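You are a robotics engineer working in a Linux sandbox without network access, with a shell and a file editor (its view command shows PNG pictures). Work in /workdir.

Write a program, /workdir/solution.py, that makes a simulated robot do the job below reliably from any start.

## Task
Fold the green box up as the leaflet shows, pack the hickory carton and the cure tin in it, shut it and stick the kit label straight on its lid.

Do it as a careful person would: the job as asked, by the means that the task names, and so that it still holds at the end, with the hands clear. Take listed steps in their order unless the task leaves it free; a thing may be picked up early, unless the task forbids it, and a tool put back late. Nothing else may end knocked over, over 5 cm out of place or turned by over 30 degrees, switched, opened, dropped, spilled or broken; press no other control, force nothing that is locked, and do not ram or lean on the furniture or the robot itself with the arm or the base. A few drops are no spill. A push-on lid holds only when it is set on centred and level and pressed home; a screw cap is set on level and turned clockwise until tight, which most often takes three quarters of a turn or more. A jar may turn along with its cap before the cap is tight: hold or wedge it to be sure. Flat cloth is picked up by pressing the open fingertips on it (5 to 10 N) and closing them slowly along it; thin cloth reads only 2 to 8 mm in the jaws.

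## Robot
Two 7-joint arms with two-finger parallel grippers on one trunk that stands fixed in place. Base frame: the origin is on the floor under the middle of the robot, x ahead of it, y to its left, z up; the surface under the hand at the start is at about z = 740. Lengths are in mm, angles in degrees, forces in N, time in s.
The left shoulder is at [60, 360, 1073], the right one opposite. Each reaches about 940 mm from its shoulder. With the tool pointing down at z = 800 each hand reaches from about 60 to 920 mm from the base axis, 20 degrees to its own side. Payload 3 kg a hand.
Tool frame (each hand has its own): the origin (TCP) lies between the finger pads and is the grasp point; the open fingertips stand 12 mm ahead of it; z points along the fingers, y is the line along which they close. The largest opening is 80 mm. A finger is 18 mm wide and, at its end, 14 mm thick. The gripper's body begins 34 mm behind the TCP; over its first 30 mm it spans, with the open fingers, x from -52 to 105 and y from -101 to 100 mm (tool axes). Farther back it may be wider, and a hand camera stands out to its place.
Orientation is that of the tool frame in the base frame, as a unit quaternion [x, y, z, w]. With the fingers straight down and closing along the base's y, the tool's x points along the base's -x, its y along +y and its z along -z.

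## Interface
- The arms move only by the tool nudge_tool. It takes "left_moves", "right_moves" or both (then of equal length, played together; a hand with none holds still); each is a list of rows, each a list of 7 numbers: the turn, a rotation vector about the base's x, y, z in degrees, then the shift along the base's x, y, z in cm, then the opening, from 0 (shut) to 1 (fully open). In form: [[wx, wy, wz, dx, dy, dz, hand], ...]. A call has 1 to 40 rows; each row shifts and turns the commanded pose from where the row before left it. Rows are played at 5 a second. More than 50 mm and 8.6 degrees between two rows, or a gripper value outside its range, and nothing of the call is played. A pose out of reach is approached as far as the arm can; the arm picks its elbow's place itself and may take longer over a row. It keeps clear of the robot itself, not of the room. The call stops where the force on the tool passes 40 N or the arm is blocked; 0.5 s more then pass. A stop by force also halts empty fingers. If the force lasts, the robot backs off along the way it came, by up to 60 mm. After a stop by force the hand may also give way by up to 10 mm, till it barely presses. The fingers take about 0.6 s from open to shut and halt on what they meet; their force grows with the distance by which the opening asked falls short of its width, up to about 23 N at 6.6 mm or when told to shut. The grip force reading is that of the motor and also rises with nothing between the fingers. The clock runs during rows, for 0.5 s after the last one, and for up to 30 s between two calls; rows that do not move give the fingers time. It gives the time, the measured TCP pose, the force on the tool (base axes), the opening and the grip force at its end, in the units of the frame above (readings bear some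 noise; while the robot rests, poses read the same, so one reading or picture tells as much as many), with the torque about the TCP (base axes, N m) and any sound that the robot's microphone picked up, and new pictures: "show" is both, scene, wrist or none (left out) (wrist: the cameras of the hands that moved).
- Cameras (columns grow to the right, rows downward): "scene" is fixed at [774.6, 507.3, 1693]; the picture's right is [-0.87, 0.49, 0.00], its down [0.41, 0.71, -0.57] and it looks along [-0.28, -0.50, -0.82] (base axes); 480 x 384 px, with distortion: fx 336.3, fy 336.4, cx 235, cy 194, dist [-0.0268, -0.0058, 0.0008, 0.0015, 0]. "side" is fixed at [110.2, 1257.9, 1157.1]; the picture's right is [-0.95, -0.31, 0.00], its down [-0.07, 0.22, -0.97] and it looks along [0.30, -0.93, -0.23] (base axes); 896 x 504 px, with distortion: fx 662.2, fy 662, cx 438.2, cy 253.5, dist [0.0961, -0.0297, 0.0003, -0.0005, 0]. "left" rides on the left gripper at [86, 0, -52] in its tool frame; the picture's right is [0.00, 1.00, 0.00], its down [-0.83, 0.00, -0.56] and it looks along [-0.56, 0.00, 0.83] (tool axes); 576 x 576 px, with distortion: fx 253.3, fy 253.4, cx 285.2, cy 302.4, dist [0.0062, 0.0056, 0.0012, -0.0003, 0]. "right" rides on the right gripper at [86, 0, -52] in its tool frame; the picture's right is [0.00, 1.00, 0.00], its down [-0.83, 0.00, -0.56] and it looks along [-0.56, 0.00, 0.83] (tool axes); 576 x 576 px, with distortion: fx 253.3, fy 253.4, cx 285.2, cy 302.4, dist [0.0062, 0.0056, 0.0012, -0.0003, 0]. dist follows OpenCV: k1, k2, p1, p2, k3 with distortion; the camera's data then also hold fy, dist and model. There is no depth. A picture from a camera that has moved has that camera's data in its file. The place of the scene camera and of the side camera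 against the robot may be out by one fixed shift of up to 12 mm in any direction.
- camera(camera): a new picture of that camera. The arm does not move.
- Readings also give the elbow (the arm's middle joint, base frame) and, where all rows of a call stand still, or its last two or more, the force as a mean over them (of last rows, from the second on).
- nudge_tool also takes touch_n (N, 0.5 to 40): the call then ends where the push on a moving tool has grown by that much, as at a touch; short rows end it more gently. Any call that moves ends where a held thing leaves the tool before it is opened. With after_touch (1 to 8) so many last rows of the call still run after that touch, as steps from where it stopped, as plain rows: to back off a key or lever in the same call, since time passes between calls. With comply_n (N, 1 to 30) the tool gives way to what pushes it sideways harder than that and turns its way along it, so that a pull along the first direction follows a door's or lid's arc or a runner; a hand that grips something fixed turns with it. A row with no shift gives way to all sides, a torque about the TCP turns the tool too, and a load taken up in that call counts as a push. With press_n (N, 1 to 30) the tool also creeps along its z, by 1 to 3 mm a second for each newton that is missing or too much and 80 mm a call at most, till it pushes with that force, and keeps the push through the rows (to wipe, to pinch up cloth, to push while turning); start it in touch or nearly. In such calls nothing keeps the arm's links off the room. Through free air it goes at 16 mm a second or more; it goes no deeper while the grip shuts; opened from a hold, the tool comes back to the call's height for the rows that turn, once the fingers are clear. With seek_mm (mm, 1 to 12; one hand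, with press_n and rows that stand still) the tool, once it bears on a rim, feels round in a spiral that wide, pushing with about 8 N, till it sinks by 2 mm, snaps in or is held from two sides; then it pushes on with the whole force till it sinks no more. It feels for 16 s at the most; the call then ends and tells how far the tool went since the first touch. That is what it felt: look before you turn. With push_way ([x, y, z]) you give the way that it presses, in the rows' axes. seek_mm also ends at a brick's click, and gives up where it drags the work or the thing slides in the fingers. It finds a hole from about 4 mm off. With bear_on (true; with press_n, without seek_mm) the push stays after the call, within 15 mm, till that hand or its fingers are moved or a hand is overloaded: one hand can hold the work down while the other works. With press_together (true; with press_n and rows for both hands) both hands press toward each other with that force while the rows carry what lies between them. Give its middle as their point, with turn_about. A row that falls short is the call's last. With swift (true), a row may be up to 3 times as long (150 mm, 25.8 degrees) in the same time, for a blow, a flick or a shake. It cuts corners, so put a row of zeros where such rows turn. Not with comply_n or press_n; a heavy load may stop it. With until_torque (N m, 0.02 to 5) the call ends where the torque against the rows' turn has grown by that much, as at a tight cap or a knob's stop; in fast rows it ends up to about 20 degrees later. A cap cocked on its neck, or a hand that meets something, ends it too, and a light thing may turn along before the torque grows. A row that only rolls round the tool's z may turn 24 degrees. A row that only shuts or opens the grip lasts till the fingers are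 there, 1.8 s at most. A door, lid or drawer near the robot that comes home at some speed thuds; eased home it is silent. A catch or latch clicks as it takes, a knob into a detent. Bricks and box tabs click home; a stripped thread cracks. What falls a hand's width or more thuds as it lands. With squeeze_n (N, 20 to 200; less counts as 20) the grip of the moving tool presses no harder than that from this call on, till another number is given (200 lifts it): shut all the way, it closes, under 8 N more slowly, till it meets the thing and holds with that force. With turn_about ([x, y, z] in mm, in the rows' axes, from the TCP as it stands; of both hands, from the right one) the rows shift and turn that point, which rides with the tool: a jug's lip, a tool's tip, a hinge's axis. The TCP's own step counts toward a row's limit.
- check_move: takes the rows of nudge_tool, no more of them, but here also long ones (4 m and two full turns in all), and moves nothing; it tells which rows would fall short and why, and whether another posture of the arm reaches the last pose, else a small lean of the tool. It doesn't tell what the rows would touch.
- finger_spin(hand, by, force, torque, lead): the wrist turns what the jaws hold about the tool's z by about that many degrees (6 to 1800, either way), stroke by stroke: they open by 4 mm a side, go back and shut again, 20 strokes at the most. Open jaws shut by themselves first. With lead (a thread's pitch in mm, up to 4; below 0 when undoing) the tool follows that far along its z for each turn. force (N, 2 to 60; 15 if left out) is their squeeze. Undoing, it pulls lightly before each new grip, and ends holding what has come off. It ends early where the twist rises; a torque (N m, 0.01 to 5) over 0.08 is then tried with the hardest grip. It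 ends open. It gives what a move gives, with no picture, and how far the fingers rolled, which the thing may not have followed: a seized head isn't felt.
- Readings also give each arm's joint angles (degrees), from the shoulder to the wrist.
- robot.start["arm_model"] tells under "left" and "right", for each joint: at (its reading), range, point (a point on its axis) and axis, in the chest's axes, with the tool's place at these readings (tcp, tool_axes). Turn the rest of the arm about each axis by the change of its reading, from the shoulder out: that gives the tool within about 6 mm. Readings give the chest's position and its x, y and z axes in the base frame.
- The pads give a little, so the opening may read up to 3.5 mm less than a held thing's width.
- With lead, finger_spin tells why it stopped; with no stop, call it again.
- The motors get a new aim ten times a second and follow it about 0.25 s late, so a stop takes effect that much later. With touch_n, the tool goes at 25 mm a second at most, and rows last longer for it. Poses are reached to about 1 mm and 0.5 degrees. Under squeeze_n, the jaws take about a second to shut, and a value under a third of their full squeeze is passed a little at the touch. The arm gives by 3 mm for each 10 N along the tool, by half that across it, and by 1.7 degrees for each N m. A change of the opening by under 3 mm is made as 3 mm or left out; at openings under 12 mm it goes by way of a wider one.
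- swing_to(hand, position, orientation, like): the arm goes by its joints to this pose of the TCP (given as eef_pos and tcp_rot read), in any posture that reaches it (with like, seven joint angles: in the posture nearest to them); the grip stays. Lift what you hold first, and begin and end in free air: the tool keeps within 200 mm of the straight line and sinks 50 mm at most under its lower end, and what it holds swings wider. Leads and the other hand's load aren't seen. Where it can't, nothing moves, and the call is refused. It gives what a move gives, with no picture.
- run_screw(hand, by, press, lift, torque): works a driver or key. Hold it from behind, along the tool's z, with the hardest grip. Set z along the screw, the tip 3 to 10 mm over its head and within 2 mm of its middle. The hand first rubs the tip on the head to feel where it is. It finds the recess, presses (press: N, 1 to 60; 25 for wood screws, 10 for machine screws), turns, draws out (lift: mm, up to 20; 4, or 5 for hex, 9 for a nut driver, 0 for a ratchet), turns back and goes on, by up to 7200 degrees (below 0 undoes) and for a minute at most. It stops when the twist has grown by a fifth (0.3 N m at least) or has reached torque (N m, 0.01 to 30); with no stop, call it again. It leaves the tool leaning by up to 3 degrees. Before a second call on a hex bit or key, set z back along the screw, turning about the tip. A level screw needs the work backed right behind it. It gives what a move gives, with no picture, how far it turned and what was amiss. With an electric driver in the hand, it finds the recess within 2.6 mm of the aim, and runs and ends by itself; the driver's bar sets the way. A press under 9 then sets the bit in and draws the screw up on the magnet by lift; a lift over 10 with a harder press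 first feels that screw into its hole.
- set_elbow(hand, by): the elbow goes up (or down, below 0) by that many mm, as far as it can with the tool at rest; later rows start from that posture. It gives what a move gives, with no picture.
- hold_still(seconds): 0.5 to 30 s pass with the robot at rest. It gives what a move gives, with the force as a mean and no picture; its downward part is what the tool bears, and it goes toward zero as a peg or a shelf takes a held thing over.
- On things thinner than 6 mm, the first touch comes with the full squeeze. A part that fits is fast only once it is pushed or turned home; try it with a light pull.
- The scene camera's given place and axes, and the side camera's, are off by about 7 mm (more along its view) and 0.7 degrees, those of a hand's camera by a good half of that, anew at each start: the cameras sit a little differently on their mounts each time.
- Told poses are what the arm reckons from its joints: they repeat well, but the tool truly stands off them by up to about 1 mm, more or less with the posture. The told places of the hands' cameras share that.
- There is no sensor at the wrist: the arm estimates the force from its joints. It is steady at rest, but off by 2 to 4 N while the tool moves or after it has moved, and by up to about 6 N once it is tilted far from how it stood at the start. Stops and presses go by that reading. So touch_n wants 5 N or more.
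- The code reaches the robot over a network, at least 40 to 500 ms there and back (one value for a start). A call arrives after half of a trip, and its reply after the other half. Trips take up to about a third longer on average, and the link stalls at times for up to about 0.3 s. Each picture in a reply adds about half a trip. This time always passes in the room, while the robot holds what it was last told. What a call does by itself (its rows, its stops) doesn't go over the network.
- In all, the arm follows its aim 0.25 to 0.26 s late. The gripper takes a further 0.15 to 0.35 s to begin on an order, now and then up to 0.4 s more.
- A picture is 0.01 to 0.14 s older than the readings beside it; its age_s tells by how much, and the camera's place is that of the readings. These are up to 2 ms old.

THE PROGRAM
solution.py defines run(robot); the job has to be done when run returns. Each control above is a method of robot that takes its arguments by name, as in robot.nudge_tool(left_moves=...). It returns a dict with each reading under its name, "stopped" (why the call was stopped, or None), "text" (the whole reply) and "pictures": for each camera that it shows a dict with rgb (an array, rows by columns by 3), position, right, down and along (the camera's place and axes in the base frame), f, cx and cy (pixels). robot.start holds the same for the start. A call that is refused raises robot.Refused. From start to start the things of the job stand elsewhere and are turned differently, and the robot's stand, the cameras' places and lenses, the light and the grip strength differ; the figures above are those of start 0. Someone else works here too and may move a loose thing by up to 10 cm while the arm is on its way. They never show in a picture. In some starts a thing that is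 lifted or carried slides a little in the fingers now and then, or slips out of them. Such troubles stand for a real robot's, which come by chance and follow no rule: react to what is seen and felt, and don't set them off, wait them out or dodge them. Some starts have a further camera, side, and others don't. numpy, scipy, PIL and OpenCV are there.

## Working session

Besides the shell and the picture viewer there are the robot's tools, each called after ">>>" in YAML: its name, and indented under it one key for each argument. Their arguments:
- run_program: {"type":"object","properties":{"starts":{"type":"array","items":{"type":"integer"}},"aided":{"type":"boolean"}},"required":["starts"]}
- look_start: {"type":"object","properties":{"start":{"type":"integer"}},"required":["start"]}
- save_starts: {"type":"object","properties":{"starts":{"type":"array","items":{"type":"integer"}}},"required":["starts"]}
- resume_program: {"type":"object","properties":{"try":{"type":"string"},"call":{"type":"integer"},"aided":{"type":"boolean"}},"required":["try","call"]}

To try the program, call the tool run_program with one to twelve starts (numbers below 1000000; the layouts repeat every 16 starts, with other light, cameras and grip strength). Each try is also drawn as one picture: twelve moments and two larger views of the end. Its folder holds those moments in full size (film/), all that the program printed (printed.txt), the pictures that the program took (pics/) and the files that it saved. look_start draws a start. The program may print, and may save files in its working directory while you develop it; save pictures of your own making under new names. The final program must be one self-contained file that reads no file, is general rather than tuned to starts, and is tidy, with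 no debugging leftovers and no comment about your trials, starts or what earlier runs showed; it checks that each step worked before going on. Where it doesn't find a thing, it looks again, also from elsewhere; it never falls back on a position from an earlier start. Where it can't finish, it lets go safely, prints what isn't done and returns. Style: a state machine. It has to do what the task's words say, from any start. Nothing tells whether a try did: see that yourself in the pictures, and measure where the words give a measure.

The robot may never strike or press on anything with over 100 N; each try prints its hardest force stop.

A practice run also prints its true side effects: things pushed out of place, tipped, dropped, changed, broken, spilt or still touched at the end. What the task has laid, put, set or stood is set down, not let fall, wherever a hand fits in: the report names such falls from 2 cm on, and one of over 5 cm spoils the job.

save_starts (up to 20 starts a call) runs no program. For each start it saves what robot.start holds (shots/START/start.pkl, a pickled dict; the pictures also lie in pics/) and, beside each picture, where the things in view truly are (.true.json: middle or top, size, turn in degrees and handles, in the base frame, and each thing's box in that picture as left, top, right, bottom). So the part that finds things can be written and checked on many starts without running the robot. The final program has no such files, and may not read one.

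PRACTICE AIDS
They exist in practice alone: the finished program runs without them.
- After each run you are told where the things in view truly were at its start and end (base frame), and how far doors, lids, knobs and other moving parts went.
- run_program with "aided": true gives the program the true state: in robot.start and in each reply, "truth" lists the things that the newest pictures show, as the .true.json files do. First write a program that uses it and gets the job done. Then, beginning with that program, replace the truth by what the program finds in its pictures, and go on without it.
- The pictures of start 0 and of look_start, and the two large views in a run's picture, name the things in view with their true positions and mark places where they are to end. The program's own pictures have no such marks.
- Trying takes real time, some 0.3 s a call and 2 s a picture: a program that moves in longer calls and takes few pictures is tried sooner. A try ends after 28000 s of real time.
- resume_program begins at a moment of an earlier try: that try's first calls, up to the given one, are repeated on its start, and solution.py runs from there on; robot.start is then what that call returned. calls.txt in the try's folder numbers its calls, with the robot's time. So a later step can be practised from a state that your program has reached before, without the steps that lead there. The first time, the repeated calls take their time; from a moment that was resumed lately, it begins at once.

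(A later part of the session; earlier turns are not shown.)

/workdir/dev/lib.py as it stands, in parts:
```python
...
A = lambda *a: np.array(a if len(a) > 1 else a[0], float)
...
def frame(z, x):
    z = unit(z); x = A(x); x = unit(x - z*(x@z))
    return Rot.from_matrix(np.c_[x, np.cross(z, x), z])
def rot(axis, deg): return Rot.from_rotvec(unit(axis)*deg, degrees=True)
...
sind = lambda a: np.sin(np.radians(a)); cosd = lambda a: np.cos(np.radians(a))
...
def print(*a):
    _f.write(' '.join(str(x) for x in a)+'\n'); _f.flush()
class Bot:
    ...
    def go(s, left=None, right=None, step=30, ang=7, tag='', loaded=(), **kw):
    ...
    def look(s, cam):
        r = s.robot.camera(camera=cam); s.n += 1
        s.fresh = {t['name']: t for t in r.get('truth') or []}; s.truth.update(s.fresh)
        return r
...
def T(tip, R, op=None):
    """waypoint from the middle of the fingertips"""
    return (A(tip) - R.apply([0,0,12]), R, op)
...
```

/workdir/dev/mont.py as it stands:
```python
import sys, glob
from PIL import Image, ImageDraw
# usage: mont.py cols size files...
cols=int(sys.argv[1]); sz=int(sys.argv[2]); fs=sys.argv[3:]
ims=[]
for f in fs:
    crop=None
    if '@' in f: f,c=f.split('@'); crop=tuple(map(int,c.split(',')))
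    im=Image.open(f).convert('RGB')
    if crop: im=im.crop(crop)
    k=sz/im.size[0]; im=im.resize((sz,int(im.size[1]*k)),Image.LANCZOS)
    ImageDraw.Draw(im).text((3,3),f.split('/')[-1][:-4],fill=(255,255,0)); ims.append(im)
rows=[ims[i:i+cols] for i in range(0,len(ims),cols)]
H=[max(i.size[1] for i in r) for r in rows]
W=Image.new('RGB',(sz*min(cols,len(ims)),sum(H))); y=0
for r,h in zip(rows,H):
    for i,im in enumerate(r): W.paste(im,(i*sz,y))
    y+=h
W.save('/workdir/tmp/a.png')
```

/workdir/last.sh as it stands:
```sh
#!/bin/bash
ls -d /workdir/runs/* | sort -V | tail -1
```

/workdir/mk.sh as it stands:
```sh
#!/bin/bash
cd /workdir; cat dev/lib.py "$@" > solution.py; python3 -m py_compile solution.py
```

```bash
cd /workdir; R=$(./last.sh); cat $R/log.txt | cut -c1-220
```

```text
#1 edge t=66 | l tip[-256.4 -0.2 0.7] F[0.1 -0.9 0.4] M[139 175 -199] g0.0/16 ## - box [0.1 1.0 1.0] yaw -84 tilt 0
#2 push t=68 | l tip[-253.7 -0.5 0.4] F[-0.0 -0.1 0.3] M[155 43 -209] g0.0/16 ## - box [0.1 1.0 1.0] yaw -84 tilt 0
#3 push t=69 | l tip[-251.5 -0.4 0.5] F[-0.2 0.3 0.5] M[155 43 -119] g0.0/17 ## - box [0.1 1.0 1.0] yaw -84 tilt 0
#4 push t=70 | l tip[-251.4 -0.2 0.5] F[-5.1 1.8 0.5] M[155 43 -79] g0.0/16 ## - box [0.1 1.0 1.0] yaw -84 tilt 0
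#5 push t=71 | l tip[-251.3 -0.2 0.2] F[-9.1 0.3 0.7] M[108 169 -99] g0.0/16 ## - box [0.1 1.0 1.0] yaw -84 tilt 0
#6 lift t=72 | l tip[-251.1 0.1 1.0] F[-9.1 0.8 0.5] M[127 157 -149] g0.0/16 ## - box [0.1 1.0 1.0] yaw -84 tilt 0
   edge h 1.0 [[532.0, 336.0, 742.0]]
#7 lift t=73 | l tip[-251.2 0.2 2.3] F[-6.8 0.6 0.0] M[264 212 -39] g0.0/16 ## LO=0.9 box [0.1 1.0 1.0] yaw -84 tilt 0
   edge h 2.1 [[532.0, 336.0, 743.0]]
#8 lift t=74 | l tip[-251.3 0.2 3.5] F[-6.4 0.4 -0.2] M[305 308 -119] g0.0/16 ## LO=1.4 box [0.1 1.0 1.0] yaw -84 tilt 0
   edge h 3.3 [[532.0, 335.0, 745.0]]
#9 lift t=76 | l tip[-251.3 0.2 3.5] F[-6.6 0.8 -0.2] M[294 299 -119] g0.0/16 ## LO=1.4 box [0.1 1.0 1.0] yaw -84 tilt 0
   edge h 3.3 [[532.0, 335.0, 745.0]]
#10 lift t=77 | l tip[-251.1 0.0 4.8] F[-6.7 0.3 0.2] M[115 228 -149] g0.0/17 ## LO=1.9 box [0.1 1.0 1.0] yaw -84 tilt 0
   edge h 4.8 [[532.0, 335.0, 746.0]]
#11 lift t=78 | l tip[-251.2 -0.1 6.3] F[-6.7 0.4 -0.1] M[87 251 -59] g0.0/16 ## LO=2.3 box [0.1 1.0 1.0] yaw -84 tilt 0
   edge h 6.1 [[532.0, 335.0, 747.0]]
#12 lift t=80 | l tip[-247.7 -0.0 7.2] F[1.0 -0.0 0.9] M[149 174 169] g0.0/16 ## LT=0.8 box [0.1 1.0 1.0] yaw -84 tilt 0
   edge h 2.7 [[532.0, 335.0, 744.0]]
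#13 lift t=81 | l tip[-248.1 -0.1 8.0] F[0.7 -0.4 -0.2] M[112 199 -129] g0.0/16 ## LT=0.8 box [0.1 1.0 1.0] yaw -84 tilt 0
   edge h 2.7 [[532.0, 335.0, 744.0]]
#14 lift t=82 | l tip[-248.1 0.2 9.6] F[1.4 -0.1 -0.3] M[37 438 89] g0.0/16 ## LT=0.8 box [0.1 1.0 1.0] yaw -84 tilt 0
   edge h 2.7 [[532.0, 335.0, 744.0]]
#15 lift t=83 | l tip[-248.1 -0.1 11.4] F[1.7 -0.3 -0.3] M[257 243 -89] g0.0/16 ## LT=0.8 box [0.1 1.0 1.0] yaw -84 tilt 0
   edge h 2.7 [[532.0, 335.0, 744.0]]
#16 lift t=84 | l tip[-247.5 0.6 13.5] F[1.2 0.1 -0.6] M[128 167 -109] g0.0/16 ## LT=0.8 box [0.1 1.0 1.0] yaw -84 tilt 0
   edge h 2.7 [[532.0, 335.0, 744.0]]
#17 lift t=85 | l tip[-246.6 0.5 16.8] F[0.9 0.1 -1.2] M[-57 207 -149] g0.0/16 ## LT=0.8 box [0.1 1.0 1.0] yaw -84 tilt 0
   edge h 2.7 [[532.0, 335.0, 744.0]]
#18 lift t=87 | l tip[-246.4 -0.4 19.7] F[1.3 0.7 -1.3] M[34 227 -59] g0.0/17 ## LT=0.8 box [0.1 1.0 1.0] yaw -84 tilt 0
   edge h 2.7 [[532.0, 335.0, 744.0]]
```

```bash
cd /workdir; cat >> dev/lib.py <<'E'
def ang(b, n): 
    t = b.fresh.get('green box '+n); return t['now'] if t else np.nan
def E(pt, R, off, op=0):
    """waypoint that puts the finger's point off (tool axes, from the fingertips' middle) at pt"""
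    return T(A(pt)-R.apply(off), R, op)
E
cat > dev/e12.py <<'E'
def run(robot):
    b = Bot(robot); b.c = A(557,101,740); b.B = rot(Z,-83.8)
    U = -25
    R0 = frame(-Z, -Y)
    toe = A(-9,0,0)
    vh = -66.6+1
    P = lambda a, r: A(U, vh-r*cosd(a), 0.6+r*sind(a))
    RA = lambda a: rot(X,-a)*R0
    b.go(right=[E(P(0,69)+2*Z, RA(4), toe), E(P(0,68), RA(4), toe)], tag='near')
    b.go(right=[E(P(0,58), RA(4), toe), (None,)], step=4, tag='push')
    b.go(right=[E(P(a,57), RA(a+4), toe) for a in (2,4)], loaded=['right'], tag='arc')
    b.go(right=[E(P(a,57), RA(a+4), toe) for a in (6,8)], loaded=['right'], tag='arc')
    b.go(right=[E(P(a,57), RA(a+4), toe) for a in (10,12)], loaded=['right'], tag='arc')
    b.go(right=[E(P(8,72), R0, toe), E(P(0,72), R0, toe)], loaded=['right'], tag='off')
    b.go(right=[E(P(0,57), R0, toe), (None,)], step=4, tag='push')
    for a0 in (0, 10, 20, 30):
        b.go(right=[E(P(a,57), R0, toe) for a in (a0+5,a0+10)], loaded=['right'], tag='arc')
    b.look('side')
E
./mk.sh dev/e12.py
```

```text
(no output)
```

>>> resume_program:
  try: "018_start13"
  call: 7
  aided: true

```text
start 13: the program ran to its end; ended at 31 s after 12 calls; force stops 0; side effects: ck box is still touched; picture: runs/022_start13/film.png
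truly, at the start (base frame, mm): green box middle [557.0, 101.0, 741.0], turned -84.0 degrees; hickory carton middle [721.0, 413.0, 750.0], turned -80.0 degrees; green box inside top [561.0, 101.0, 743.0], turned -84.0 degrees; cure tin middle [501.0, 439.0, 750.0], turned 119.0 degrees; kit label middle [673.0, -256.0, 815.0], turned -63.0 degrees; green box right wall top middle [577.0, -75.0, 741.0], turned to 0.0 degrees (shut 90.0, open 0.0); green box right inner wall middle [581.0, -110.0, 741.0], turned to 0.0 degrees (shut 90.0, open 0.0); green box right outer wall middle [573.0, -40.0, 741.0], turned to 0.0 degrees (shut 90.0, open 0.0); green box right front ear middle [475.0, -44.0, 741.0], turned to -0.0 degrees (shut 90.0, open 0.0); green box right back ear middle [669.0, -23.0, 741.0], turned to 0.0 degrees (shut 90.0, open 0.0); label feeder middle [697.0, -245.0, 777.0], turned -63.0 degrees; green box front wall middle [459.0, 90.0, 741.0], turned to 0.0 degrees (shut 90.0, open 0.0); green box back wall middle [656.0, 111.0, 741.0], turned to -0.0 degrees (shut 90.0, open 0.0); green box left inner wall middle [534.0, 311.0, 741.0], turned to 0.0 degrees (shut 90.0, open 0.0); green box right lid wing middle [767.0, 2.0, 741.0], turned to 0.0 degrees (shut 90.0, open 0.0); green box left wall top middle [538.0, 276.0, 741.0], turned to 0.0 degrees (shut 90.0, open 0.0)
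truly, at the end (base frame, mm): green box middle [563.0, 101.0, 741.0], turned -84.0 degrees; hickory carton middle [721.0, 413.0, 750.0], turned -80.0 degrees; green box inside top [567.0, 101.0, 743.0], turned -84.0 degrees; cure tin middle [501.0, 439.0, 750.0], turned 119.0 degrees; kit label middle [673.0, -256.0, 815.0], turned -63.0 degrees; green box front wall middle [465.0, 90.0, 742.0], turned to 0.6 degrees (shut 90.0, open 0.0); green box back wall middle [661.0, 111.0, 741.0], turned to 0.0 degrees (shut 90.0, open 0.0); green box left outer wall middle [548.0, 241.0, 742.0], turned to 0.0 degrees (shut 90.0, open 0.0); green box left front ear middle [451.0, 224.0, 742.0], turned to 0.0 degrees (shut 90.0, open 0.0); green box left back ear middle [646.0, 245.0, 742.0], turned to 0.0 degrees (shut 90.0, open 0.0); green box left wall top middle [544.0, 276.0, 742.0], turned to -0.0 degrees (shut 90.0, open 0.0); green box right front ear middle [480.0, -44.0, 742.0], turned to -0.0 degrees (shut 90.0, open 0.0); green box lid middle [758.0, 122.0, 741.0], turned to 0.0 degrees (shut 90.0, open 0.0); green box right outer wall middle [578.0, -40.0, 741.0], turned to 0.0 degrees (shut 90.0, open 0.0); green box right back ear middle [674.0, -23.0, 742.0], turned to 0.0 degrees (shut 90.0, open 0.0); green box left inner wall middle [540.0, 311.0, 742.0], turned to -0.0 degrees (shut 90.0, open 0.0)
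truly, parts that move: green box right wall top turns from 90 (shut) to 0 (open) degrees: 0 at the start, 0 to 0 on the way, 0 at the end; green box right inner wall turns from 90 (shut) to 0 (open) degrees: 0 at the start, 0 to 0 on the way, 0 at the end; green box right outer wall turns from 90 (shut) to 0 (open) degrees: 0 at the start, 0 to 0 on the way, 0 at the end; green box right front ear turns from 90 (shut) to 0 (open) degrees: -0 at the start, -0 to -0 on the way, -0 at the end; green box right back ear turns from 90 (shut) to 0 (open) degrees: 0 at the start, 0 to 0 on the way, 0 at the end; green box front wall turns from 90 (shut) to 0 (open) degrees: 0 at the start, 0 to 3.8 on the way, 0.6 at the end; green box back wall turns from 90 (shut) to 0 (open) degrees: -0 at the start, -0 to -0 on the way, 0 at the end; green box left inner wall turns from 90 (shut) to 0 (open) degrees: 0 at the start, 0 to 0 on the way, -0 at the end
```

```bash
cd /workdir; R=$(./last.sh); cat $R/log.txt | cut -c1-220
```

```text
#1 near t=15 | r tip[-24.5 -143.0 1.0] F[-1.7 -1.6 0.9] M[-34 -227 -29] g0.0/12 ## - box [1.1 0.9 1.0] yaw -84 tilt 0
#2 push t=16 | r tip[-25.4 -136.1 0.9] F[0.1 -9.7 2.4] M[74 42 39] g0.0/12 ## - box [0.4 4.0 1.0] yaw -84 tilt 0
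#3 arc t=18 | r tip[-25.3 -134.5 4.3] F[0.4 -9.0 -0.7] M[-107 -159 109] g0.0/12 ## F=1.8 box [0.6 6.0 1.0] yaw -84 tilt 0
#4 arc t=19 | r tip[-24.8 -130.7 10.7] F[-1.7 0.1 -1.0] M[-54 -134 169] g0.0/12 ## F=0.7 box [0.6 6.0 1.0] yaw -84 tilt 0
#5 arc t=20 | r tip[-25.5 -130.1 11.9] F[-1.1 0.0 -1.2] M[-6 -59 19] g0.0/12 ## F=0.7 box [0.6 6.0 1.0] yaw -84 tilt 0
#6 off t=22 | r tip[-25.7 -147.6 0.6] F[-0.8 -0.4 5.7] M[-11 -109 39] g0.0/12 ## F=0.7 box [0.6 6.0 1.0] yaw -84 tilt 0
#7 push t=24 | r tip[-25.6 -134.8 0.4] F[-1.4 -11.1 10.2] M[-162 -103 49] g0.0/12 ## F=0.6 box [0.6 6.0 1.0] yaw -84 tilt 0
#8 arc t=26 | r tip[-24.6 -134.1 5.6] F[-2.0 -8.2 -2.5] M[-214 -27 39] g0.0/12 ## F=3.8 box [0.6 6.0 1.0] yaw -84 tilt 0
#9 arc t=27 | r tip[-24.2 -127.1 17.2] F[-1.2 0.7 -0.4] M[-37 -66 69] g0.0/12 ## F=0.6 box [0.6 6.0 1.0] yaw -84 tilt 0
#10 arc t=28 | r tip[-24.8 -123.1 26.1] F[-0.9 0.3 -1.2] M[-187 -60 59] g0.0/12 ## F=0.6 box [0.6 6.0 1.0] yaw -84 tilt 0
#11 arc t=30 | r tip[-24.1 -117.5 34.3] F[-0.6 0.1 0.0] M[-36 -56 69] g0.0/12 ## F=0.6 box [0.6 6.0 1.0] yaw -84 tilt 0
```

```bash
cd /workdir; cat > dev/e13.py <<'E'
def run(robot):
    b = Bot(robot); b.c = A(557,101,740); b.B = rot(Z,-83.8)
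    z0 = 0.6
    P = lambda a, r: A(-108-r*cosd(a), 0, z0+r*sind(a))
    for name, R, off, op in (('outer', frame(-Z,-Y), A(0,-14,0), 0), ('corner', frame(-Z,(-1,-1,0)), A(-9,-14,0), 0), ('pad', rot(Y,-2.5)*frame(-Z,-Y), A(0,40,0), 1)):
        if R.apply(off)[0]*(1 if op == 0 else -1) < 0: off = off*A(1,-1,1)
        print(name, R.apply(off))
        b.go(left=[E(P(0,142)+30*Z, R, off, op)], step=45)
        b.go(left=[E(P(0,142)+6*Z, R, off, op), E(P(0,140), R, off, op)], step=10, tag='edge')
        b.go(left=[E(P(0,130), R, off, op), (None,)], step=4, tag='push')
        for a in (2,4,6,9,12,16,20):
            b.go(left=[E(P(a,129.5), R, off, op)], step=4, loaded=['left'], tag='lift')
            if ang(b,'left outer wall') < 1 and a > 2: break
        else: break
        b.go(left=[E(P(0,142)+30*Z, R, off, op)], step=45)
    b.look('side')
E
./mk.sh dev/e13.py
```

```text
(no output)
```

>>> resume_program:
  try: "020_start13"
  call: 31
  aided: true

```text
start 13: the program ran to its end; ended at 83 s after 11 calls; force stops 0; side effects: ck box is still touched; ck box left inner is still touched; picture: runs/023_start13/film.png
truly, at the start (base frame, mm): green box middle [557.0, 101.0, 741.0], turned -84.0 degrees; hickory carton middle [721.0, 413.0, 750.0], turned -80.0 degrees; green box inside top [561.0, 101.0, 743.0], turned -84.0 degrees; cure tin middle [501.0, 439.0, 750.0], turned 119.0 degrees; kit label middle [673.0, -256.0, 815.0], turned -63.0 degrees; green box right wall top middle [577.0, -75.0, 741.0], turned to 0.0 degrees (shut 90.0, open 0.0); green box right inner wall middle [581.0, -110.0, 741.0], turned to 0.0 degrees (shut 90.0, open 0.0); green box right outer wall middle [573.0, -40.0, 741.0], turned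 to 0.0 degrees (shut 90.0, open 0.0); green box right front ear middle [475.0, -44.0, 741.0], turned to -0.0 degrees (shut 90.0, open 0.0); green box right back ear middle [669.0, -23.0, 741.0], turned to 0.0 degrees (shut 90.0, open 0.0); label feeder middle [697.0, -245.0, 777.0], turned -63.0 degrees; green box front wall middle [459.0, 90.0, 741.0], turned to 0.0 degrees (shut 90.0, open 0.0); green box back wall middle [656.0, 111.0, 741.0], turned to -0.0 degrees (shut 90.0, open 0.0); green box left inner wall middle [534.0, 311.0, 741.0], turned to 0.0 degrees (shut 90.0, open 0.0); green box right lid wing middle [767.0, 2.0, 741.0], turned to 0.0 degrees (shut 90.0, open 0.0); green box left wall top middle [538.0, 276.0, 741.0], turned to 0.0 degrees (shut 90.0, open 0.0)
truly, at the end (base frame, mm): green box middle [558.0, 100.0, 741.0], turned -84.0 degrees; hickory carton middle [721.0, 413.0, 750.0], turned -80.0 degrees; green box inside top [562.0, 101.0, 743.0], turned -84.0 degrees; cure tin middle [501.0, 439.0, 750.0], turned 119.0 degrees; kit label middle [673.0, -256.0, 815.0], turned -63.0 degrees; green box left inner wall middle [535.0, 305.0, 770.0], turned to 11.5 degrees (shut 90.0, open 0.0); green box left wall top middle [539.0, 275.0, 752.0], turned to 12.0 degrees (shut 90.0, open 0.0); green box right outer wall middle [574.0, -40.0, 741.0], turned to 0.0 degrees (shut 90.0, open 0.0); green box back wall middle [657.0, 111.0, 741.0], turned to 0.0 degrees (shut 90.0, open 0.0); green box front wall middle [460.0, 89.0, 742.0], turned to 0.0 degrees (shut 90.0, open 0.0); green box left outer wall middle [543.0, 240.0, 746.0], turned to 7.9 degrees (shut 90.0, open 0.0); green box right wall top middle [577.0, -76.0, 741.0], turned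 to -0.0 degrees (shut 90.0, open 0.0); green box right back ear middle [670.0, -23.0, 741.0], turned to 0.0 degrees (shut 90.0, open 0.0); green box right front ear middle [476.0, -45.0, 742.0], turned to 0.0 degrees (shut 90.0, open 0.0); green box left front ear middle [446.0, 223.0, 742.0], turned to -0.0 degrees (shut 90.0, open 0.0); green box left back ear middle [640.0, 245.0, 742.0], turned to 0.0 degrees (shut 90.0, open 0.0)
truly, parts that move: green box right wall top turns from 90 (shut) to 0 (open) degrees: 0 at the start, 0 to 0 on the way, -0 at the end; green box right inner wall turns from 90 (shut) to 0 (open) degrees: 0 at the start, 0 to 0 on the way, -0 at the end; green box right outer wall turns from 90 (shut) to 0 (open) degrees: 0 at the start, 0 to 0 on the way, 0 at the end; green box right front ear turns from 90 (shut) to 0 (open) degrees: -0 at the start, -0 to -0 on the way, 0 at the end; green box right back ear turns from 90 (shut) to 0 (open) degrees: 0 at the start, 0 to 0 on the way, 0 at the end; green box front wall turns from 90 (shut) to 0 (open) degrees: 0 at the start, 0 to 0 on the way, 0 at the end; green box back wall turns from 90 (shut) to 0 (open) degrees: -0 at the start, -0 to -0 on the way, 0 at the end; green box left inner wall turns from 90 (shut) to 0 (open) degrees: 0 at the start, 0 to 11.5 on the way, 11.5 at the end
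```

```bash
cd /workdir; R=$(./last.sh); cat $R/log.txt | cut -c1-220
```

```text
outer [14.0 0.0 0.0]
#1  t=69 | l tip[-264.1 0.0 30.4] F[0.9 0.7 1.1] M[194 119 -29] g0.0/16 ## - box [0.1 1.0 1.0] yaw -84 tilt 0
#2 edge t=70 | l tip[-263.0 0.4 0.7] F[0.4 0.6 1.4] M[196 230 49] g0.0/16 ## - box [0.1 1.0 1.0] yaw -84 tilt 0
#3 push t=72 | l tip[-255.7 -0.4 0.7] F[-10.0 -1.7 3.6] M[168 72 -119] g0.0/16 ## - box [0.1 1.0 1.0] yaw -84 tilt 0
#4 lift t=74 | l tip[-254.8 -0.1 4.3] F[-8.3 -1.7 -0.2] M[283 200 -59] g0.0/16 ## LO=1.0 LT=0.6 box [1.1 0.9 1.0] yaw -84 tilt 0
#5 lift t=75 | l tip[-254.4 0.2 9.6] F[-8.0 -0.9 -0.6] M[215 228 -9] g0.0/16 ## LO=1.1 LT=2.8 LI=2.6 box [1.1 0.9 1.0] yaw -84 tilt 0
#6 lift t=76 | l tip[-253.6 0.1 13.9] F[-8.1 -0.3 0.1] M[232 105 79] g0.0/16 ## LO=1.4 LT=4.4 LI=4.2 box [1.1 0.9 1.0] yaw -84 tilt 0
#7 lift t=78 | l tip[-252.4 0.3 21.0] F[-6.5 -0.7 0.4] M[303 107 0] g0.0/16 ## LO=2.4 LT=6.6 LI=6.4 box [1.1 0.9 1.0] yaw -84 tilt 0
#8 lift t=79 | l tip[-250.7 0.2 27.7] F[-6.6 0.1 1.0] M[276 231 -89] g0.0/16 ## LO=3.3 LT=8.7 LI=8.4 box [1.1 0.9 1.0] yaw -84 tilt 0
#9 lift t=80 | l tip[-248.0 0.2 36.7] F[-6.7 -2.2 0.0] M[314 207 -39] g0.0/17 ## LO=5.4 LT=10.5 LI=10.2 box [1.1 0.9 1.0] yaw -84 tilt 0
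#10 lift t=82 | l tip[-245.2 0.4 45.0] F[-4.7 -0.9 0.1] M[312 378 29] g0.0/16 ## LO=8.0 LT=12.0 LI=11.5 box [1.1 0.9 1.0] yaw -84 tilt 0
```

```bash
cd /workdir; cat > dev/e14.py <<'E'
def run(robot):
    b = Bot(robot); b.c = A(557,101,740); b.B = rot(Z,-83.8)
    z0 = 0.6
    P = lambda a, r: A(-107-r*cosd(a), 0, z0+r*sind(a))
    R = frame(-Z,-Y); off = A(0,14,0)
    if R.apply(off)[0] < 0: off = -off
    b.go(left=[(None,)]*5, tag='still')
    for a, r in ((25,128),(30,127),(36,126),(44,125)):
        b.go(left=[E(P(a,r), R, off)], step=4, tag='lift')
    b.go(left=[E(P(30,127), R, off), E(P(20,130), R, off), E(P(15,145), R, off)], step=10, tag='off')
    b.go(left=[(None,)]*10, tag='still')
    b.go(left=[E(P(2,145), R, off), E(P(3,125), R, off)], step=10, tag='under')
    for a, r in ((20,110),(40,100),(55,95),(70,90)):
        b.go(left=[E(P(a,r), R, off)], step=10, tag='lift')
    b.look('side')
E
./mk.sh dev/e14.py; tail -3 runs/023_start13/calls.txt
```

```text
40 80.5 s nudge_tool
41 82.0 s nudge_tool
42 82.5 s camera
```

>>> resume_program:
  try: "023_start13"
  call: 41
  aided: true

```text
start 13: the program ran to its end; ended at 106 s after 13 calls; force stops 0; side effects: ck box is still touched; picture: runs/024_start13/film.png
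truly, at the start (base frame, mm): green box middle [557.0, 101.0, 741.0], turned -84.0 degrees; hickory carton middle [721.0, 413.0, 750.0], turned -80.0 degrees; green box inside top [561.0, 101.0, 743.0], turned -84.0 degrees; cure tin middle [501.0, 439.0, 750.0], turned 119.0 degrees; kit label middle [673.0, -256.0, 815.0], turned -63.0 degrees; green box right wall top middle [577.0, -75.0, 741.0], turned to 0.0 degrees (shut 90.0, open 0.0); green box right inner wall middle [581.0, -110.0, 741.0], turned to 0.0 degrees (shut 90.0, open 0.0); green box right outer wall middle [573.0, -40.0, 741.0], turned to 0.0 degrees (shut 90.0, open 0.0); green box right front ear middle [475.0, -44.0, 741.0], turned to -0.0 degrees (shut 90.0, open 0.0); green box right back ear middle [669.0, -23.0, 741.0], turned to 0.0 degrees (shut 90.0, open 0.0); label feeder middle [697.0, -245.0, 777.0], turned -63.0 degrees; green box front wall middle [459.0, 90.0, 741.0], turned to 0.0 degrees (shut 90.0, open 0.0); green box back wall middle [656.0, 111.0, 741.0], turned to -0.0 degrees (shut 90.0, open 0.0); green box left inner wall middle [534.0, 311.0, 741.0], turned to 0.0 degrees (shut 90.0, open 0.0); green box right lid wing middle [767.0, 2.0, 741.0], turned to 0.0 degrees (shut 90.0, open 0.0); green box left wall top middle [538.0, 276.0, 741.0], turned to 0.0 degrees (shut 90.0, open 0.0)
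truly, at the end (base frame, mm): green box middle [560.0, 95.0, 741.0], turned -83.0 degrees; hickory carton middle [721.0, 413.0, 750.0], turned -80.0 degrees; green box inside top [564.0, 96.0, 743.0], turned -83.0 degrees; cure tin middle [501.0, 439.0, 750.0], turned 119.0 degrees; kit label middle [673.0, -256.0, 815.0], turned -63.0 degrees; green box left wall top middle [540.0, 271.0, 742.0], turned to 8.7 degrees (shut 90.0, open 0.0); green box left outer wall middle [544.0, 235.0, 741.0], turned to -0.0 degrees (shut 90.0, open 0.0); green box right outer wall middle [577.0, -45.0, 742.0], turned to 0.0 degrees (shut 90.0, open 0.0); green box left inner wall middle [536.0, 306.0, 747.0], turned to 0.0 degrees (shut 90.0, open 0.0); green box front wall middle [462.0, 84.0, 742.0], turned to 0.0 degrees (shut 90.0, open 0.0); green box back wall middle [659.0, 107.0, 742.0], turned to 0.0 degrees (shut 90.0, open 0.0); green box right wall top middle [581.0, -80.0, 742.0], turned to -0.0 degrees (shut 90.0, open 0.0); green box right back ear middle [673.0, -27.0, 742.0], turned to 0.0 degrees (shut 90.0, open 0.0); green box right front ear middle [479.0, -50.0, 742.0], turned to 0.0 degrees (shut 90.0, open 0.0); green box left front ear middle [448.0, 218.0, 742.0], turned to -0.0 degrees (shut 90.0, open 0.0); green box left back ear middle [642.0, 241.0, 742.0], turned to 0.0 degrees (shut 90.0, open 0.0)
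truly, parts that move: green box right wall top turns from 90 (shut) to 0 (open) degrees: 0 at the start, 0 to 0 on the way, -0 at the end; green box right inner wall turns from 90 (shut) to 0 (open) degrees: 0 at the start, 0 to 0 on the way, -0 at the end; green box right outer wall turns from 90 (shut) to 0 (open) degrees: 0 at the start, 0 to 0 on the way, 0 at the end; green box right front ear turns from 90 (shut) to 0 (open) degrees: -0 at the start, -0 to -0 on the way, 0 at the end; green box right back ear turns from 90 (shut) to 0 (open) degrees: 0 at the start, 0 to 0 on the way, 0 at the end; green box front wall turns from 90 (shut) to 0 (open) degrees: 0 at the start, 0 to 0 on the way, 0 at the end; green box back wall turns from 90 (shut) to 0 (open) degrees: -0 at the start, -0 to -0 on the way, 0 at the end; green box left inner wall turns from 90 (shut) to 0 (open) degrees: 0 at the start, -1.6 to 14.9 on the way, 0 at the end
```

```bash
cd /workdir; R=$(./last.sh); cat $R/log.txt | cut -c1-220; python3 dev/mont.py 1 900 $R/pics/*_side.png
```

```text
#1 still t=84 | l tip[-244.9 0.4 45.1] F[-4.7 -1.0 0.1] M[320 357 39] g0.0/16 ## LO=7.9 LT=12.0 LI=11.5 box [1.1 0.9 1.0] yaw -84 tilt 0
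#2 lift t=86 | l tip[-237.0 0.4 55.4] F[-3.8 0.1 -0.1] M[207 57 -119] g0.0/16 ## LO=7.5 LT=20.8 LI=14.9 box [1.1 0.9 1.0] yaw -84 tilt 0
#3 lift t=87 | l tip[-230.8 0.2 63.6] F[-2.0 3.1 0.3] M[74 42 -29] g0.0/16 ## LO=9.0 LT=26.7 LI=14.6 box [1.1 0.9 1.0] yaw -84 tilt 0
#4 lift t=89 | l tip[-221.4 -0.9 74.3] F[0.8 0.4 -0.8] M[142 105 -129] g0.0/16 ## LT=6.7 LI=-1.6 box [1.1 0.9 1.0] yaw -84 tilt 0
#5 lift t=91 | l tip[-211.4 0.1 87.7] F[2.1 0.5 0.1] M[133 206 -249] g0.0/16 ## LT=6.7 LI=-1.6 box [1.1 0.9 1.0] yaw -84 tilt 0
#6 off t=94 | l tip[-262.1 0.0 37.5] F[2.4 -1.0 0.4] M[321 276 -99] g0.0/17 ## LT=6.7 LI=-1.6 box [1.1 0.9 1.0] yaw -84 tilt 0
#7 still t=97 | l tip[-261.6 0.1 37.8] F[2.1 -0.9 0.2] M[272 191 -129] g0.0/17 ## LT=6.7 LI=-1.6 box [1.1 0.9 1.0] yaw -84 tilt 0
#8 under t=99 | l tip[-250.6 -0.2 7.6] F[-12.8 -1.0 1.9] M[6 59 -29] g0.0/17 ## LT=7.3 LI=-1.0 box [3.2 1.7 1.0] yaw -84 tilt 0
#9 lift t=101 | l tip[-219.3 -0.6 37.7] F[0.9 -2.1 -0.8] M[344 204 -199] g0.0/16 ## LT=8.7 box [6.3 2.3 1.0] yaw -83 tilt 0
#10 lift t=103 | l tip[-197.0 0.4 65.4] F[0.8 -1.0 -0.7] M[278 60 -69] g0.0/17 ## LT=8.7 box [6.3 2.3 1.0] yaw -83 tilt 0
#11 lift t=104 | l tip[-176.1 -0.0 77.4] F[1.4 0.0 0.0] M[191 280 9] g0.0/17 ## LT=8.7 box [6.3 2.3 1.0] yaw -83 tilt 0
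#12 lift t=106 | l tip[-152.2 0.2 85.3] F[1.0 -0.2 0.4] M[110 279 -159] g0.0/16 ## LT=8.7 box [6.3 2.3 1.0] yaw -83 tilt 0
```

```bash
cd /workdir; cat > dev/e15.py <<'E'
def run(robot):
    b = Bot(robot); b.c = A(560,95,740); b.B = rot(Z,-83.2)
    z0 = 0.8
    P = lambda a, r: A(-108-r*cosd(a), 0, z0+r*sind(a))
    R = frame(-Z,-X); off = A(-9,0,0)
    b.go(left=[E(P(0,145)+60*Z, R, off)], step=40)
    b.go(left=[E(P(0,145)+8*Z, R, off), E(P(0,140), R, off)], step=20, tag='down')
    b.go(left=[E(P(0,131), R, off), E(P(5,129), R, off), E(P(10,127), R, off)], step=6, tag='lift')
    for a, r in ((20,122),(30,115),(40,110),(55,105),(70,100),(90,95),(105,90)):
        b.go(left=[E(P(a,r), R, off)], step=10, tag='lift')
    b.go(left=[(None,)]*5, tag='still')
    b.look('side')
    for a, r in ((90,95),(75,95),(60,95),(45,95)):
        b.go(left=[E(P(a,r), R, off)], step=10, tag='back')
    b.go(left=[(None,)]*20, tag='still')
    b.look('side')
E
./mk.sh dev/e15.py; tail -3 runs/024_start13/calls.txt
```

```text
52 104.1 s nudge_tool
53 105.6 s nudge_tool
54 106.0 s camera
```

>>> resume_program:
  try: "024_start13"
  call: 53
  aided: true

```text
start 13: the program ran to its end; ended at 138 s after 18 calls; force stops 0; side effects: ck box is still touched; ck box left inner is still touched; picture: runs/025_start13/film.png
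truly, at the start (base frame, mm): green box middle [557.0, 101.0, 741.0], turned -84.0 degrees; hickory carton middle [721.0, 413.0, 750.0], turned -80.0 degrees; green box inside top [561.0, 101.0, 743.0], turned -84.0 degrees; cure tin middle [501.0, 439.0, 750.0], turned 119.0 degrees; kit label middle [673.0, -256.0, 815.0], turned -63.0 degrees; green box right wall top middle [577.0, -75.0, 741.0], turned to 0.0 degrees (shut 90.0, open 0.0); green box right inner wall middle [581.0, -110.0, 741.0], turned to 0.0 degrees (shut 90.0, open 0.0); green box right outer wall middle [573.0, -40.0, 741.0], turned to 0.0 degrees (shut 90.0, open 0.0); green box right front ear middle [475.0, -44.0, 741.0], turned to -0.0 degrees (shut 90.0, open 0.0); green box right back ear middle [669.0, -23.0, 741.0], turned to 0.0 degrees (shut 90.0, open 0.0); label feeder middle [697.0, -245.0, 777.0], turned -63.0 degrees; green box front wall middle [459.0, 90.0, 741.0], turned to 0.0 degrees (shut 90.0, open 0.0); green box back wall middle [656.0, 111.0, 741.0], turned to -0.0 degrees (shut 90.0, open 0.0); green box left inner wall middle [534.0, 311.0, 741.0], turned to 0.0 degrees (shut 90.0, open 0.0); green box right lid wing middle [767.0, 2.0, 741.0], turned to 0.0 degrees (shut 90.0, open 0.0); green box left wall top middle [538.0, 276.0, 741.0], turned to 0.0 degrees (shut 90.0, open 0.0)
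truly, at the end (base frame, mm): green box middle [560.0, 96.0, 741.0], turned -83.0 degrees; hickory carton middle [721.0, 413.0, 750.0], turned -80.0 degrees; green box inside top [564.0, 96.0, 743.0], turned -83.0 degrees; cure tin middle [501.0, 439.0, 750.0], turned 119.0 degrees; kit label middle [673.0, -256.0, 815.0], turned -63.0 degrees; green box left inner wall middle [541.0, 260.0, 821.0], turned to 3.5 degrees (shut 90.0, open 0.0); green box left wall top middle [542.0, 254.0, 786.0], turned to 37.0 degrees (shut 90.0, open 0.0); green box left outer wall middle [545.0, 228.0, 762.0], turned to 39.2 degrees (shut 90.0, open 0.0); green box right outer wall middle [577.0, -44.0, 742.0], turned to 0.0 degrees (shut 90.0, open 0.0); green box front wall middle [462.0, 84.0, 742.0], turned to 0.0 degrees (shut 90.0, open 0.0); green box back wall middle [659.0, 107.0, 741.0], turned to 0.0 degrees (shut 90.0, open 0.0); green box left front ear middle [448.0, 218.0, 742.0], turned to -0.0 degrees (shut 90.0, open 0.0); green box right wall top middle [581.0, -80.0, 742.0], turned to -0.0 degrees (shut 90.0, open 0.0); green box right back ear middle [673.0, -27.0, 742.0], turned to 0.0 degrees (shut 90.0, open 0.0); green box right front ear middle [479.0, -50.0, 742.0], turned to 0.0 degrees (shut 90.0, open 0.0); green box left back ear middle [642.0, 241.0, 741.0], turned to 0.0 degrees (shut 90.0, open 0.0)
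truly, parts that move: green box right wall top turns from 90 (shut) to 0 (open) degrees: 0 at the start, 0 to 0 on the way, -0 at the end; green box right inner wall turns from 90 (shut) to 0 (open) degrees: 0 at the start, 0 to 0 on the way, -0 at the end; green box right outer wall turns from 90 (shut) to 0 (open) degrees: 0 at the start, 0 to 0 on the way, 0 at the end; green box right front ear turns from 90 (shut) to 0 (open) degrees: -0 at the start, -0 to -0 on the way, 0 at the end; green box right back ear turns from 90 (shut) to 0 (open) degrees: 0 at the start, 0 to 0 on the way, 0 at the end; green box front wall turns from 90 (shut) to 0 (open) degrees: 0 at the start, 0 to 0 on the way, 0 at the end; green box back wall turns from 90 (shut) to 0 (open) degrees: -0 at the start, -0 to -0 on the way, 0 at the end; green box left inner wall turns from 90 (shut) to 0 (open) degrees: 0 at the start, -1.6 to 14.9 on the way, 3.5 at the end
```

```bash
cd /workdir; R=$(./last.sh); cat $R/log.txt | cut -c1-220; python3 dev/mont.py 2 800 $R/pics/*_side.png
```

```text
#1  t=109 | l tip[-262.1 0.1 60.5] F[3.4 1.3 -0.5] M[96 471 -130] g0.0/16 ## LT=8.7 box [0.0 0.0 1.0] yaw -83 tilt 0
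#2 down t=111 | l tip[-256.2 0.3 1.0] F[-0.4 -1.3 0.6] M[222 3 -80] g0.0/17 ## LT=8.7 box [0.0 0.0 1.0] yaw -83 tilt 0
#3 lift t=113 | l tip[-244.5 -0.0 24.0] F[-4.0 -0.2 0.8] M[309 144 60] g0.0/16 ## LT=20.3 LI=8.6 box [0.0 0.0 1.0] yaw -83 tilt 0
#4 lift t=114 | l tip[-231.2 0.1 42.5] F[-2.0 -0.1 1.6] M[140 335 -70] g0.0/16 ## LO=0.6 LT=33.0 LI=14.3 box [0.0 0.0 1.0] yaw -83 tilt 0
#5 lift t=116 | l tip[-215.4 -0.0 58.3] F[-1.7 0.2 0.3] M[105 128 20] g0.0/16 ## LO=4.3 LT=45.6 LI=14.2 box [0.0 0.0 1.0] yaw -83 tilt 0
#6 lift t=117 | l tip[-201.0 -0.7 71.3] F[-2.0 -2.3 0.7] M[518 38 -50] g0.0/16 ## LO=11.2 LT=51.1 LI=13.8 box [0.0 0.0 1.0] yaw -83 tilt 0
#7 lift t=119 | l tip[-177.8 0.8 87.5] F[-1.2 -1.6 -0.2] M[242 91 -70] g0.0/17 ## LO=23.0 LT=56.6 LI=12.8 box [0.0 0.0 1.0] yaw -83 tilt 0
#8 lift t=120 | l tip[-151.3 -0.4 94.3] F[-0.6 -1.9 0.0] M[335 282 -230] g0.0/17 ## LO=42.3 LT=56.6 LI=10.7 box [0.0 0.0 1.0] yaw -83 tilt 0
#9 lift t=122 | l tip[-116.4 -0.2 95.7] F[-1.5 0.5 1.2] M[50 84 10] g0.0/17 ## LO=70.6 LT=50.0 LI=7.6 box [0.0 0.0 1.0] yaw -83 tilt 0
#10 lift t=124 | l tip[-94.2 0.2 88.4] F[-0.6 0.5 1.7] M[237 132 -160] g0.0/16 ## LO=85.9 LT=52.8 LI=7.6 box [-1.0 0.1 1.0] yaw -83 tilt 0
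#11 still t=126 | l tip[-94.3 0.2 88.5] F[-0.5 0.3 1.8] M[238 142 -160] g0.0/16 ## LO=86.0 LT=52.4 LI=7.6 box [-1.0 0.1 1.0] yaw -83 tilt 0
#13 back t=128 | l tip[-116.6 -0.4 94.1] F[1.7 -0.2 0.8] M[289 398 -140] g0.0/16 ## LO=78.6 LT=37.1 LI=3.7 box [-1.0 0.1 1.0] yaw -83 tilt 0
#14 back t=129 | l tip[-141.4 0.6 92.8] F[3.0 -1.6 1.5] M[383 427 -10] g0.0/16 ## LO=64.4 LT=33.7 LI=2.7 box [-1.0 0.1 1.0] yaw -83 tilt 0
#15 back t=131 | l tip[-164.7 -0.6 83.2] F[3.3 -0.2 2.4] M[350 320 -130] g0.0/16 ## LO=52.7 LT=31.8 LI=2.2 box [-1.0 0.1 1.0] yaw -83 tilt 0
#16 back t=132 | l tip[-184.5 0.1 68.3] F[2.2 -0.4 3.2] M[80 252 -10] g0.0/17 ## LO=39.2 LT=37.0 LI=3.5 box [-1.0 0.1 1.0] yaw -83 tilt 0
#17 still t=137 | l tip[-184.6 0.2 68.3] F[2.2 -0.9 2.7] M[81 262 -20] g0.0/16 ## LO=39.2 LT=37.0 LI=3.5 box [-1.0 0.1 1.0] yaw -83 tilt 0
```

```bash
cd /workdir; cat > dev/e16.py <<'E'
def run(robot):
    b = Bot(robot); b.c = A(560,95,740); b.B = rot(Z,-83.2)
    R = frame(-Z,-X)
    for u, z in ((-98,95),(-102,102),(-106,110),(-112,120),(-120,135),(-130,150)):
        b.go(left=[T((u,0,z), R)], step=4, tag='up')
    b.go(left=[(None,)]*40, tag='still')
    b.look('side')
    b.go(left=[(None,)]*40, tag='still')
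E
./mk.sh dev/e16.py; sed -n 62,66p runs/025_start13/calls.txt
```

```text
62 122.2 s nudge_tool
63 123.7 s nudge_tool
64 125.5 s nudge_tool
65 126.0 s camera
66 127.8 s nudge_tool
```

>>> resume_program:
  try: "025_start13"
  call: 64
  aided: true

```text
start 13: the program ran to its end; ended at 154 s after 9 calls; force stops 0; side effects: ck box is still touched; picture: runs/026_start13/film.png
truly, at the start (base frame, mm): green box middle [557.0, 101.0, 741.0], turned -84.0 degrees; hickory carton middle [721.0, 413.0, 750.0], turned -80.0 degrees; green box inside top [561.0, 101.0, 743.0], turned -84.0 degrees; cure tin middle [501.0, 439.0, 750.0], turned 119.0 degrees; kit label middle [673.0, -256.0, 815.0], turned -63.0 degrees; green box right wall top middle [577.0, -75.0, 741.0], turned to 0.0 degrees (shut 90.0, open 0.0); green box right inner wall middle [581.0, -110.0, 741.0], turned to 0.0 degrees (shut 90.0, open 0.0); green box right outer wall middle [573.0, -40.0, 741.0], turned to 0.0 degrees (shut 90.0, open 0.0); green box right front ear middle [475.0, -44.0, 741.0], turned to -0.0 degrees (shut 90.0, open 0.0); green box right back ear middle [669.0, -23.0, 741.0], turned to 0.0 degrees (shut 90.0, open 0.0); label feeder middle [697.0, -245.0, 777.0], turned -63.0 degrees; green box front wall middle [459.0, 90.0, 741.0], turned to 0.0 degrees (shut 90.0, open 0.0); green box back wall middle [656.0, 111.0, 741.0], turned to -0.0 degrees (shut 90.0, open 0.0); green box left inner wall middle [534.0, 311.0, 741.0], turned to 0.0 degrees (shut 90.0, open 0.0); green box right lid wing middle [767.0, 2.0, 741.0], turned to 0.0 degrees (shut 90.0, open 0.0); green box left wall top middle [538.0, 276.0, 741.0], turned to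 0.0 degrees (shut 90.0, open 0.0)
truly, at the end (base frame, mm): green box middle [560.0, 96.0, 741.0], turned -83.0 degrees; hickory carton middle [721.0, 413.0, 750.0], turned -80.0 degrees; green box inside top [564.0, 96.0, 743.0], turned -83.0 degrees; cure tin middle [501.0, 439.0, 750.0], turned 119.0 degrees; kit label middle [673.0, -256.0, 815.0], turned -63.0 degrees; green box left inner wall middle [542.0, 258.0, 826.0], turned to 1.2 degrees (shut 90.0, open 0.0); green box right outer wall middle [577.0, -44.0, 742.0], turned to 0.0 degrees (shut 90.0, open 0.0); green box front wall middle [462.0, 84.0, 742.0], turned to 0.0 degrees (shut 90.0, open 0.0); green box back wall middle [659.0, 107.0, 741.0], turned to 0.0 degrees (shut 90.0, open 0.0); green box left wall top middle [543.0, 249.0, 792.0], turned to 28.8 degrees (shut 90.0, open 0.0); green box right wall top middle [581.0, -80.0, 742.0], turned to -0.0 degrees (shut 90.0, open 0.0); green box right back ear middle [673.0, -27.0, 742.0], turned to 0.0 degrees (shut 90.0, open 0.0); green box right front ear middle [479.0, -49.0, 742.0], turned to 0.0 degrees (shut 90.0, open 0.0); green box left outer wall middle [545.0, 226.0, 765.0], turned to 45.8 degrees (shut 90.0, open 0.0); green box right inner wall middle [585.0, -115.0, 742.0], turned to -0.0 degrees (shut 90.0, open 0.0); green box left front ear middle [448.0, 218.0, 742.0], turned to -0.0 degrees (shut 90.0, open 0.0)
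truly, parts that move: green box right wall top turns from 90 (shut) to 0 (open) degrees: 0 at the start, 0 to 0 on the way, -0 at the end; green box right inner wall turns from 90 (shut) to 0 (open) degrees: 0 at the start, 0 to 0 on the way, -0 at the end; green box right outer wall turns from 90 (shut) to 0 (open) degrees: 0 at the start, 0 to 0 on the way, 0 at the end; green box right front ear turns from 90 (shut) to 0 (open) degrees: -0 at the start, -0 to -0 on the way, 0 at the end; green box right back ear turns from 90 (shut) to 0 (open) degrees: 0 at the start, 0 to 0 on the way, 0 at the end; green box front wall turns from 90 (shut) to 0 (open) degrees: 0 at the start, 0 to 0 on the way, 0 at the end; green box back wall turns from 90 (shut) to 0 (open) degrees: -0 at the start, -0 to -0 on the way, 0 at the end; green box left inner wall turns from 90 (shut) to 0 (open) degrees: 0 at the start, 0 to 14.3 on the way, 1.2 at the end
```

```bash
cd /workdir; R=$(./last.sh); cat $R/log.txt | cut -c1-220; python3 dev/mont.py 2 800 runs/025_start13/pics/*_side.png $R/pics/*_side.png
```

```text
#1 up t=127 | l tip[-97.5 0.5 93.9] F[1.0 1.1 0.7] M[45 216 -70] g0.0/16 ## LO=87.2 LT=41.4 LI=5.0 box [-1.0 0.1 1.0] yaw -83 tilt 0
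#2 up t=128 | l tip[-103.1 -0.7 101.5] F[-0.0 -0.9 -0.2] M[248 141 -90] g0.0/16 ## LO=82.4 LT=39.2 LI=4.5 box [-1.0 0.1 1.0] yaw -83 tilt 0
#3 up t=130 | l tip[-105.3 -0.1 110.5] F[1.7 -1.6 -1.0] M[283 268 -70] g0.0/16 ## LO=78.3 LT=39.0 LI=4.5 box [-1.0 0.1 1.0] yaw -83 tilt 0
#4 up t=132 | l tip[-112.1 -0.1 119.8] F[1.4 0.6 -0.7] M[134 286 -10] g0.0/17 ## LO=73.1 LT=38.0 LI=4.3 box [-1.0 0.1 1.0] yaw -83 tilt 0
#5 up t=133 | l tip[-120.3 0.1 134.7] F[2.6 -0.1 0.2] M[252 342 -60] g0.0/16 ## LO=45.8 LT=28.8 LI=1.2 box [-1.0 0.1 1.0] yaw -83 tilt 0
#6 up t=135 | l tip[-129.8 -0.6 150.7] F[3.5 -1.2 0.9] M[343 432 -110] g0.0/16 ## LO=45.8 LT=28.8 LI=1.2 box [-1.0 0.1 1.0] yaw -83 tilt 0
#7 still t=144 | l tip[-129.7 -0.5 150.5] F[3.5 -1.3 1.0] M[282 510 -170] g0.0/16 ## LO=45.8 LT=28.8 LI=1.2 box [-1.0 0.1 1.0] yaw -83 tilt 0
#9 still t=154 | l tip[-129.8 -0.5 150.5] F[3.6 -1.3 1.0] M[270 491 -170] g0.0/16 ## LO=45.8 LT=28.8 LI=1.2 box [-1.0 0.1 1.0] yaw -83 tilt 0
```

View /workdir/tmp/a.png

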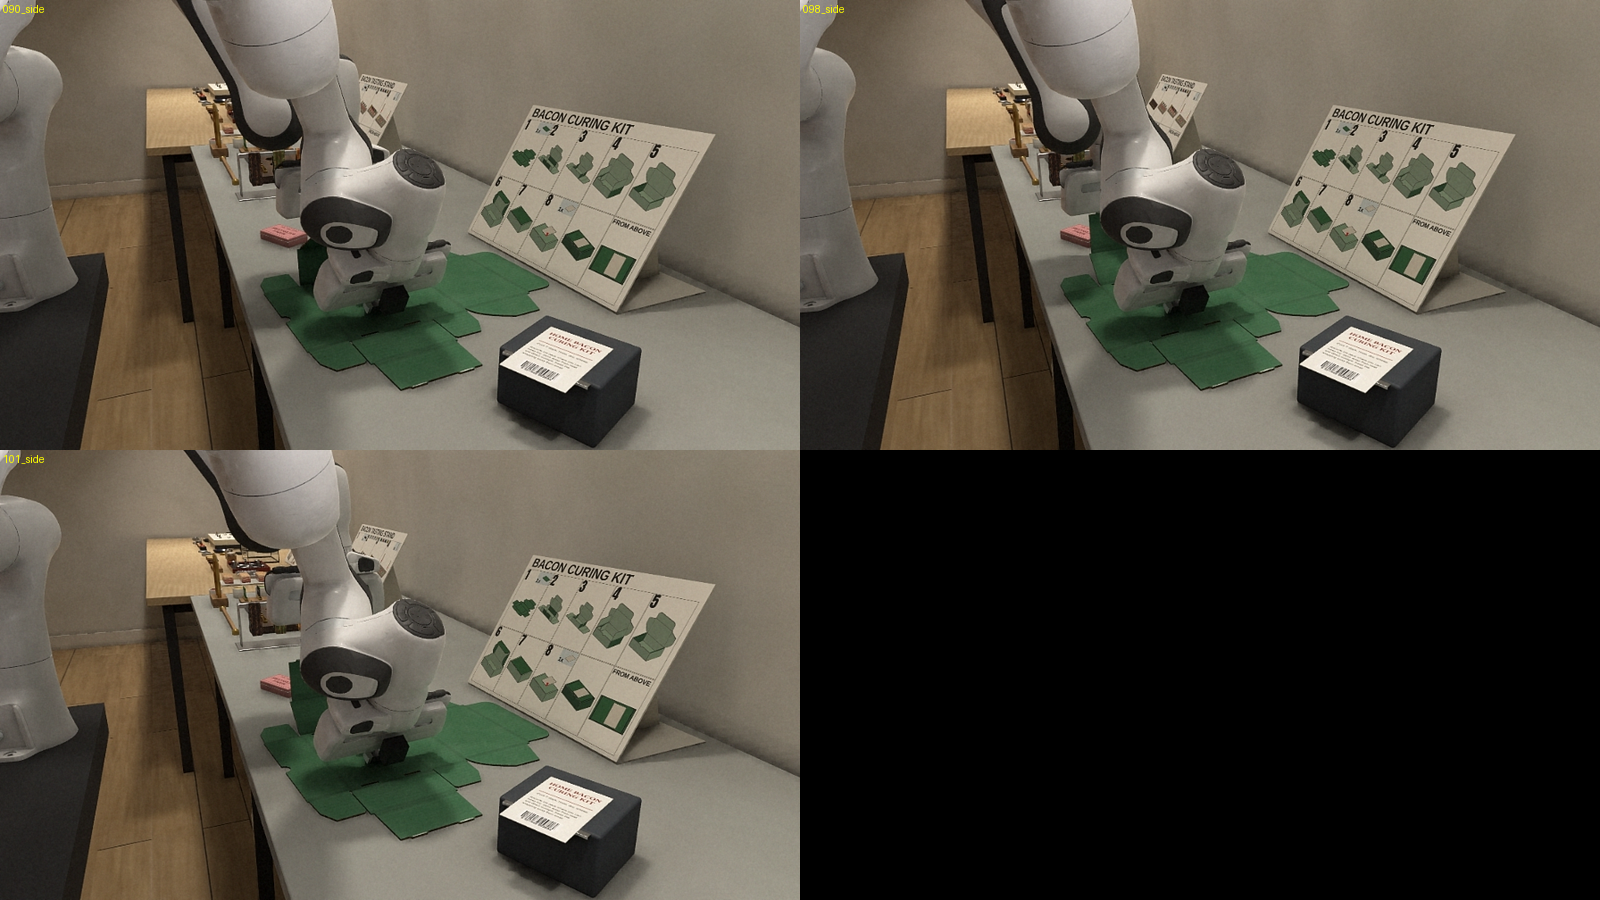

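```bash
cd /workdir; cat > dev/e17.py <<'E'
def run(robot):
    b = Bot(robot); b.c = A(557,101,740); b.B = rot(Z,-83.8)
    U = -25
    R0 = rot(Z,20)*frame(-Z, -Y)
    toe = max((A(-9,s*14,0) for s in (1,-1)), key=lambda t: R0.apply(t)[1])
    vh = -66.6+1
    P = lambda a, r: A(U, vh-r*cosd(a), 0.6+r*sind(a))
    b.go(right=[E(P(0,72)+5*Z, R0, toe), E(P(0,70), R0, toe)], step=5, tag='near')
    b.go(right=[E(P(0,57), R0, toe), (None,)], step=4, tag='push')
    for a in (3,6,9,12,16,20,25,30,40,50):
        b.go(right=[E(P(a,57), R0, toe)], step=3, loaded=['right'], tag='arc')
        if ang(b,'front wall') < a/3-1: break
    b.look('side')
E
./mk.sh dev/e17.py
```

```text
(no output)
```

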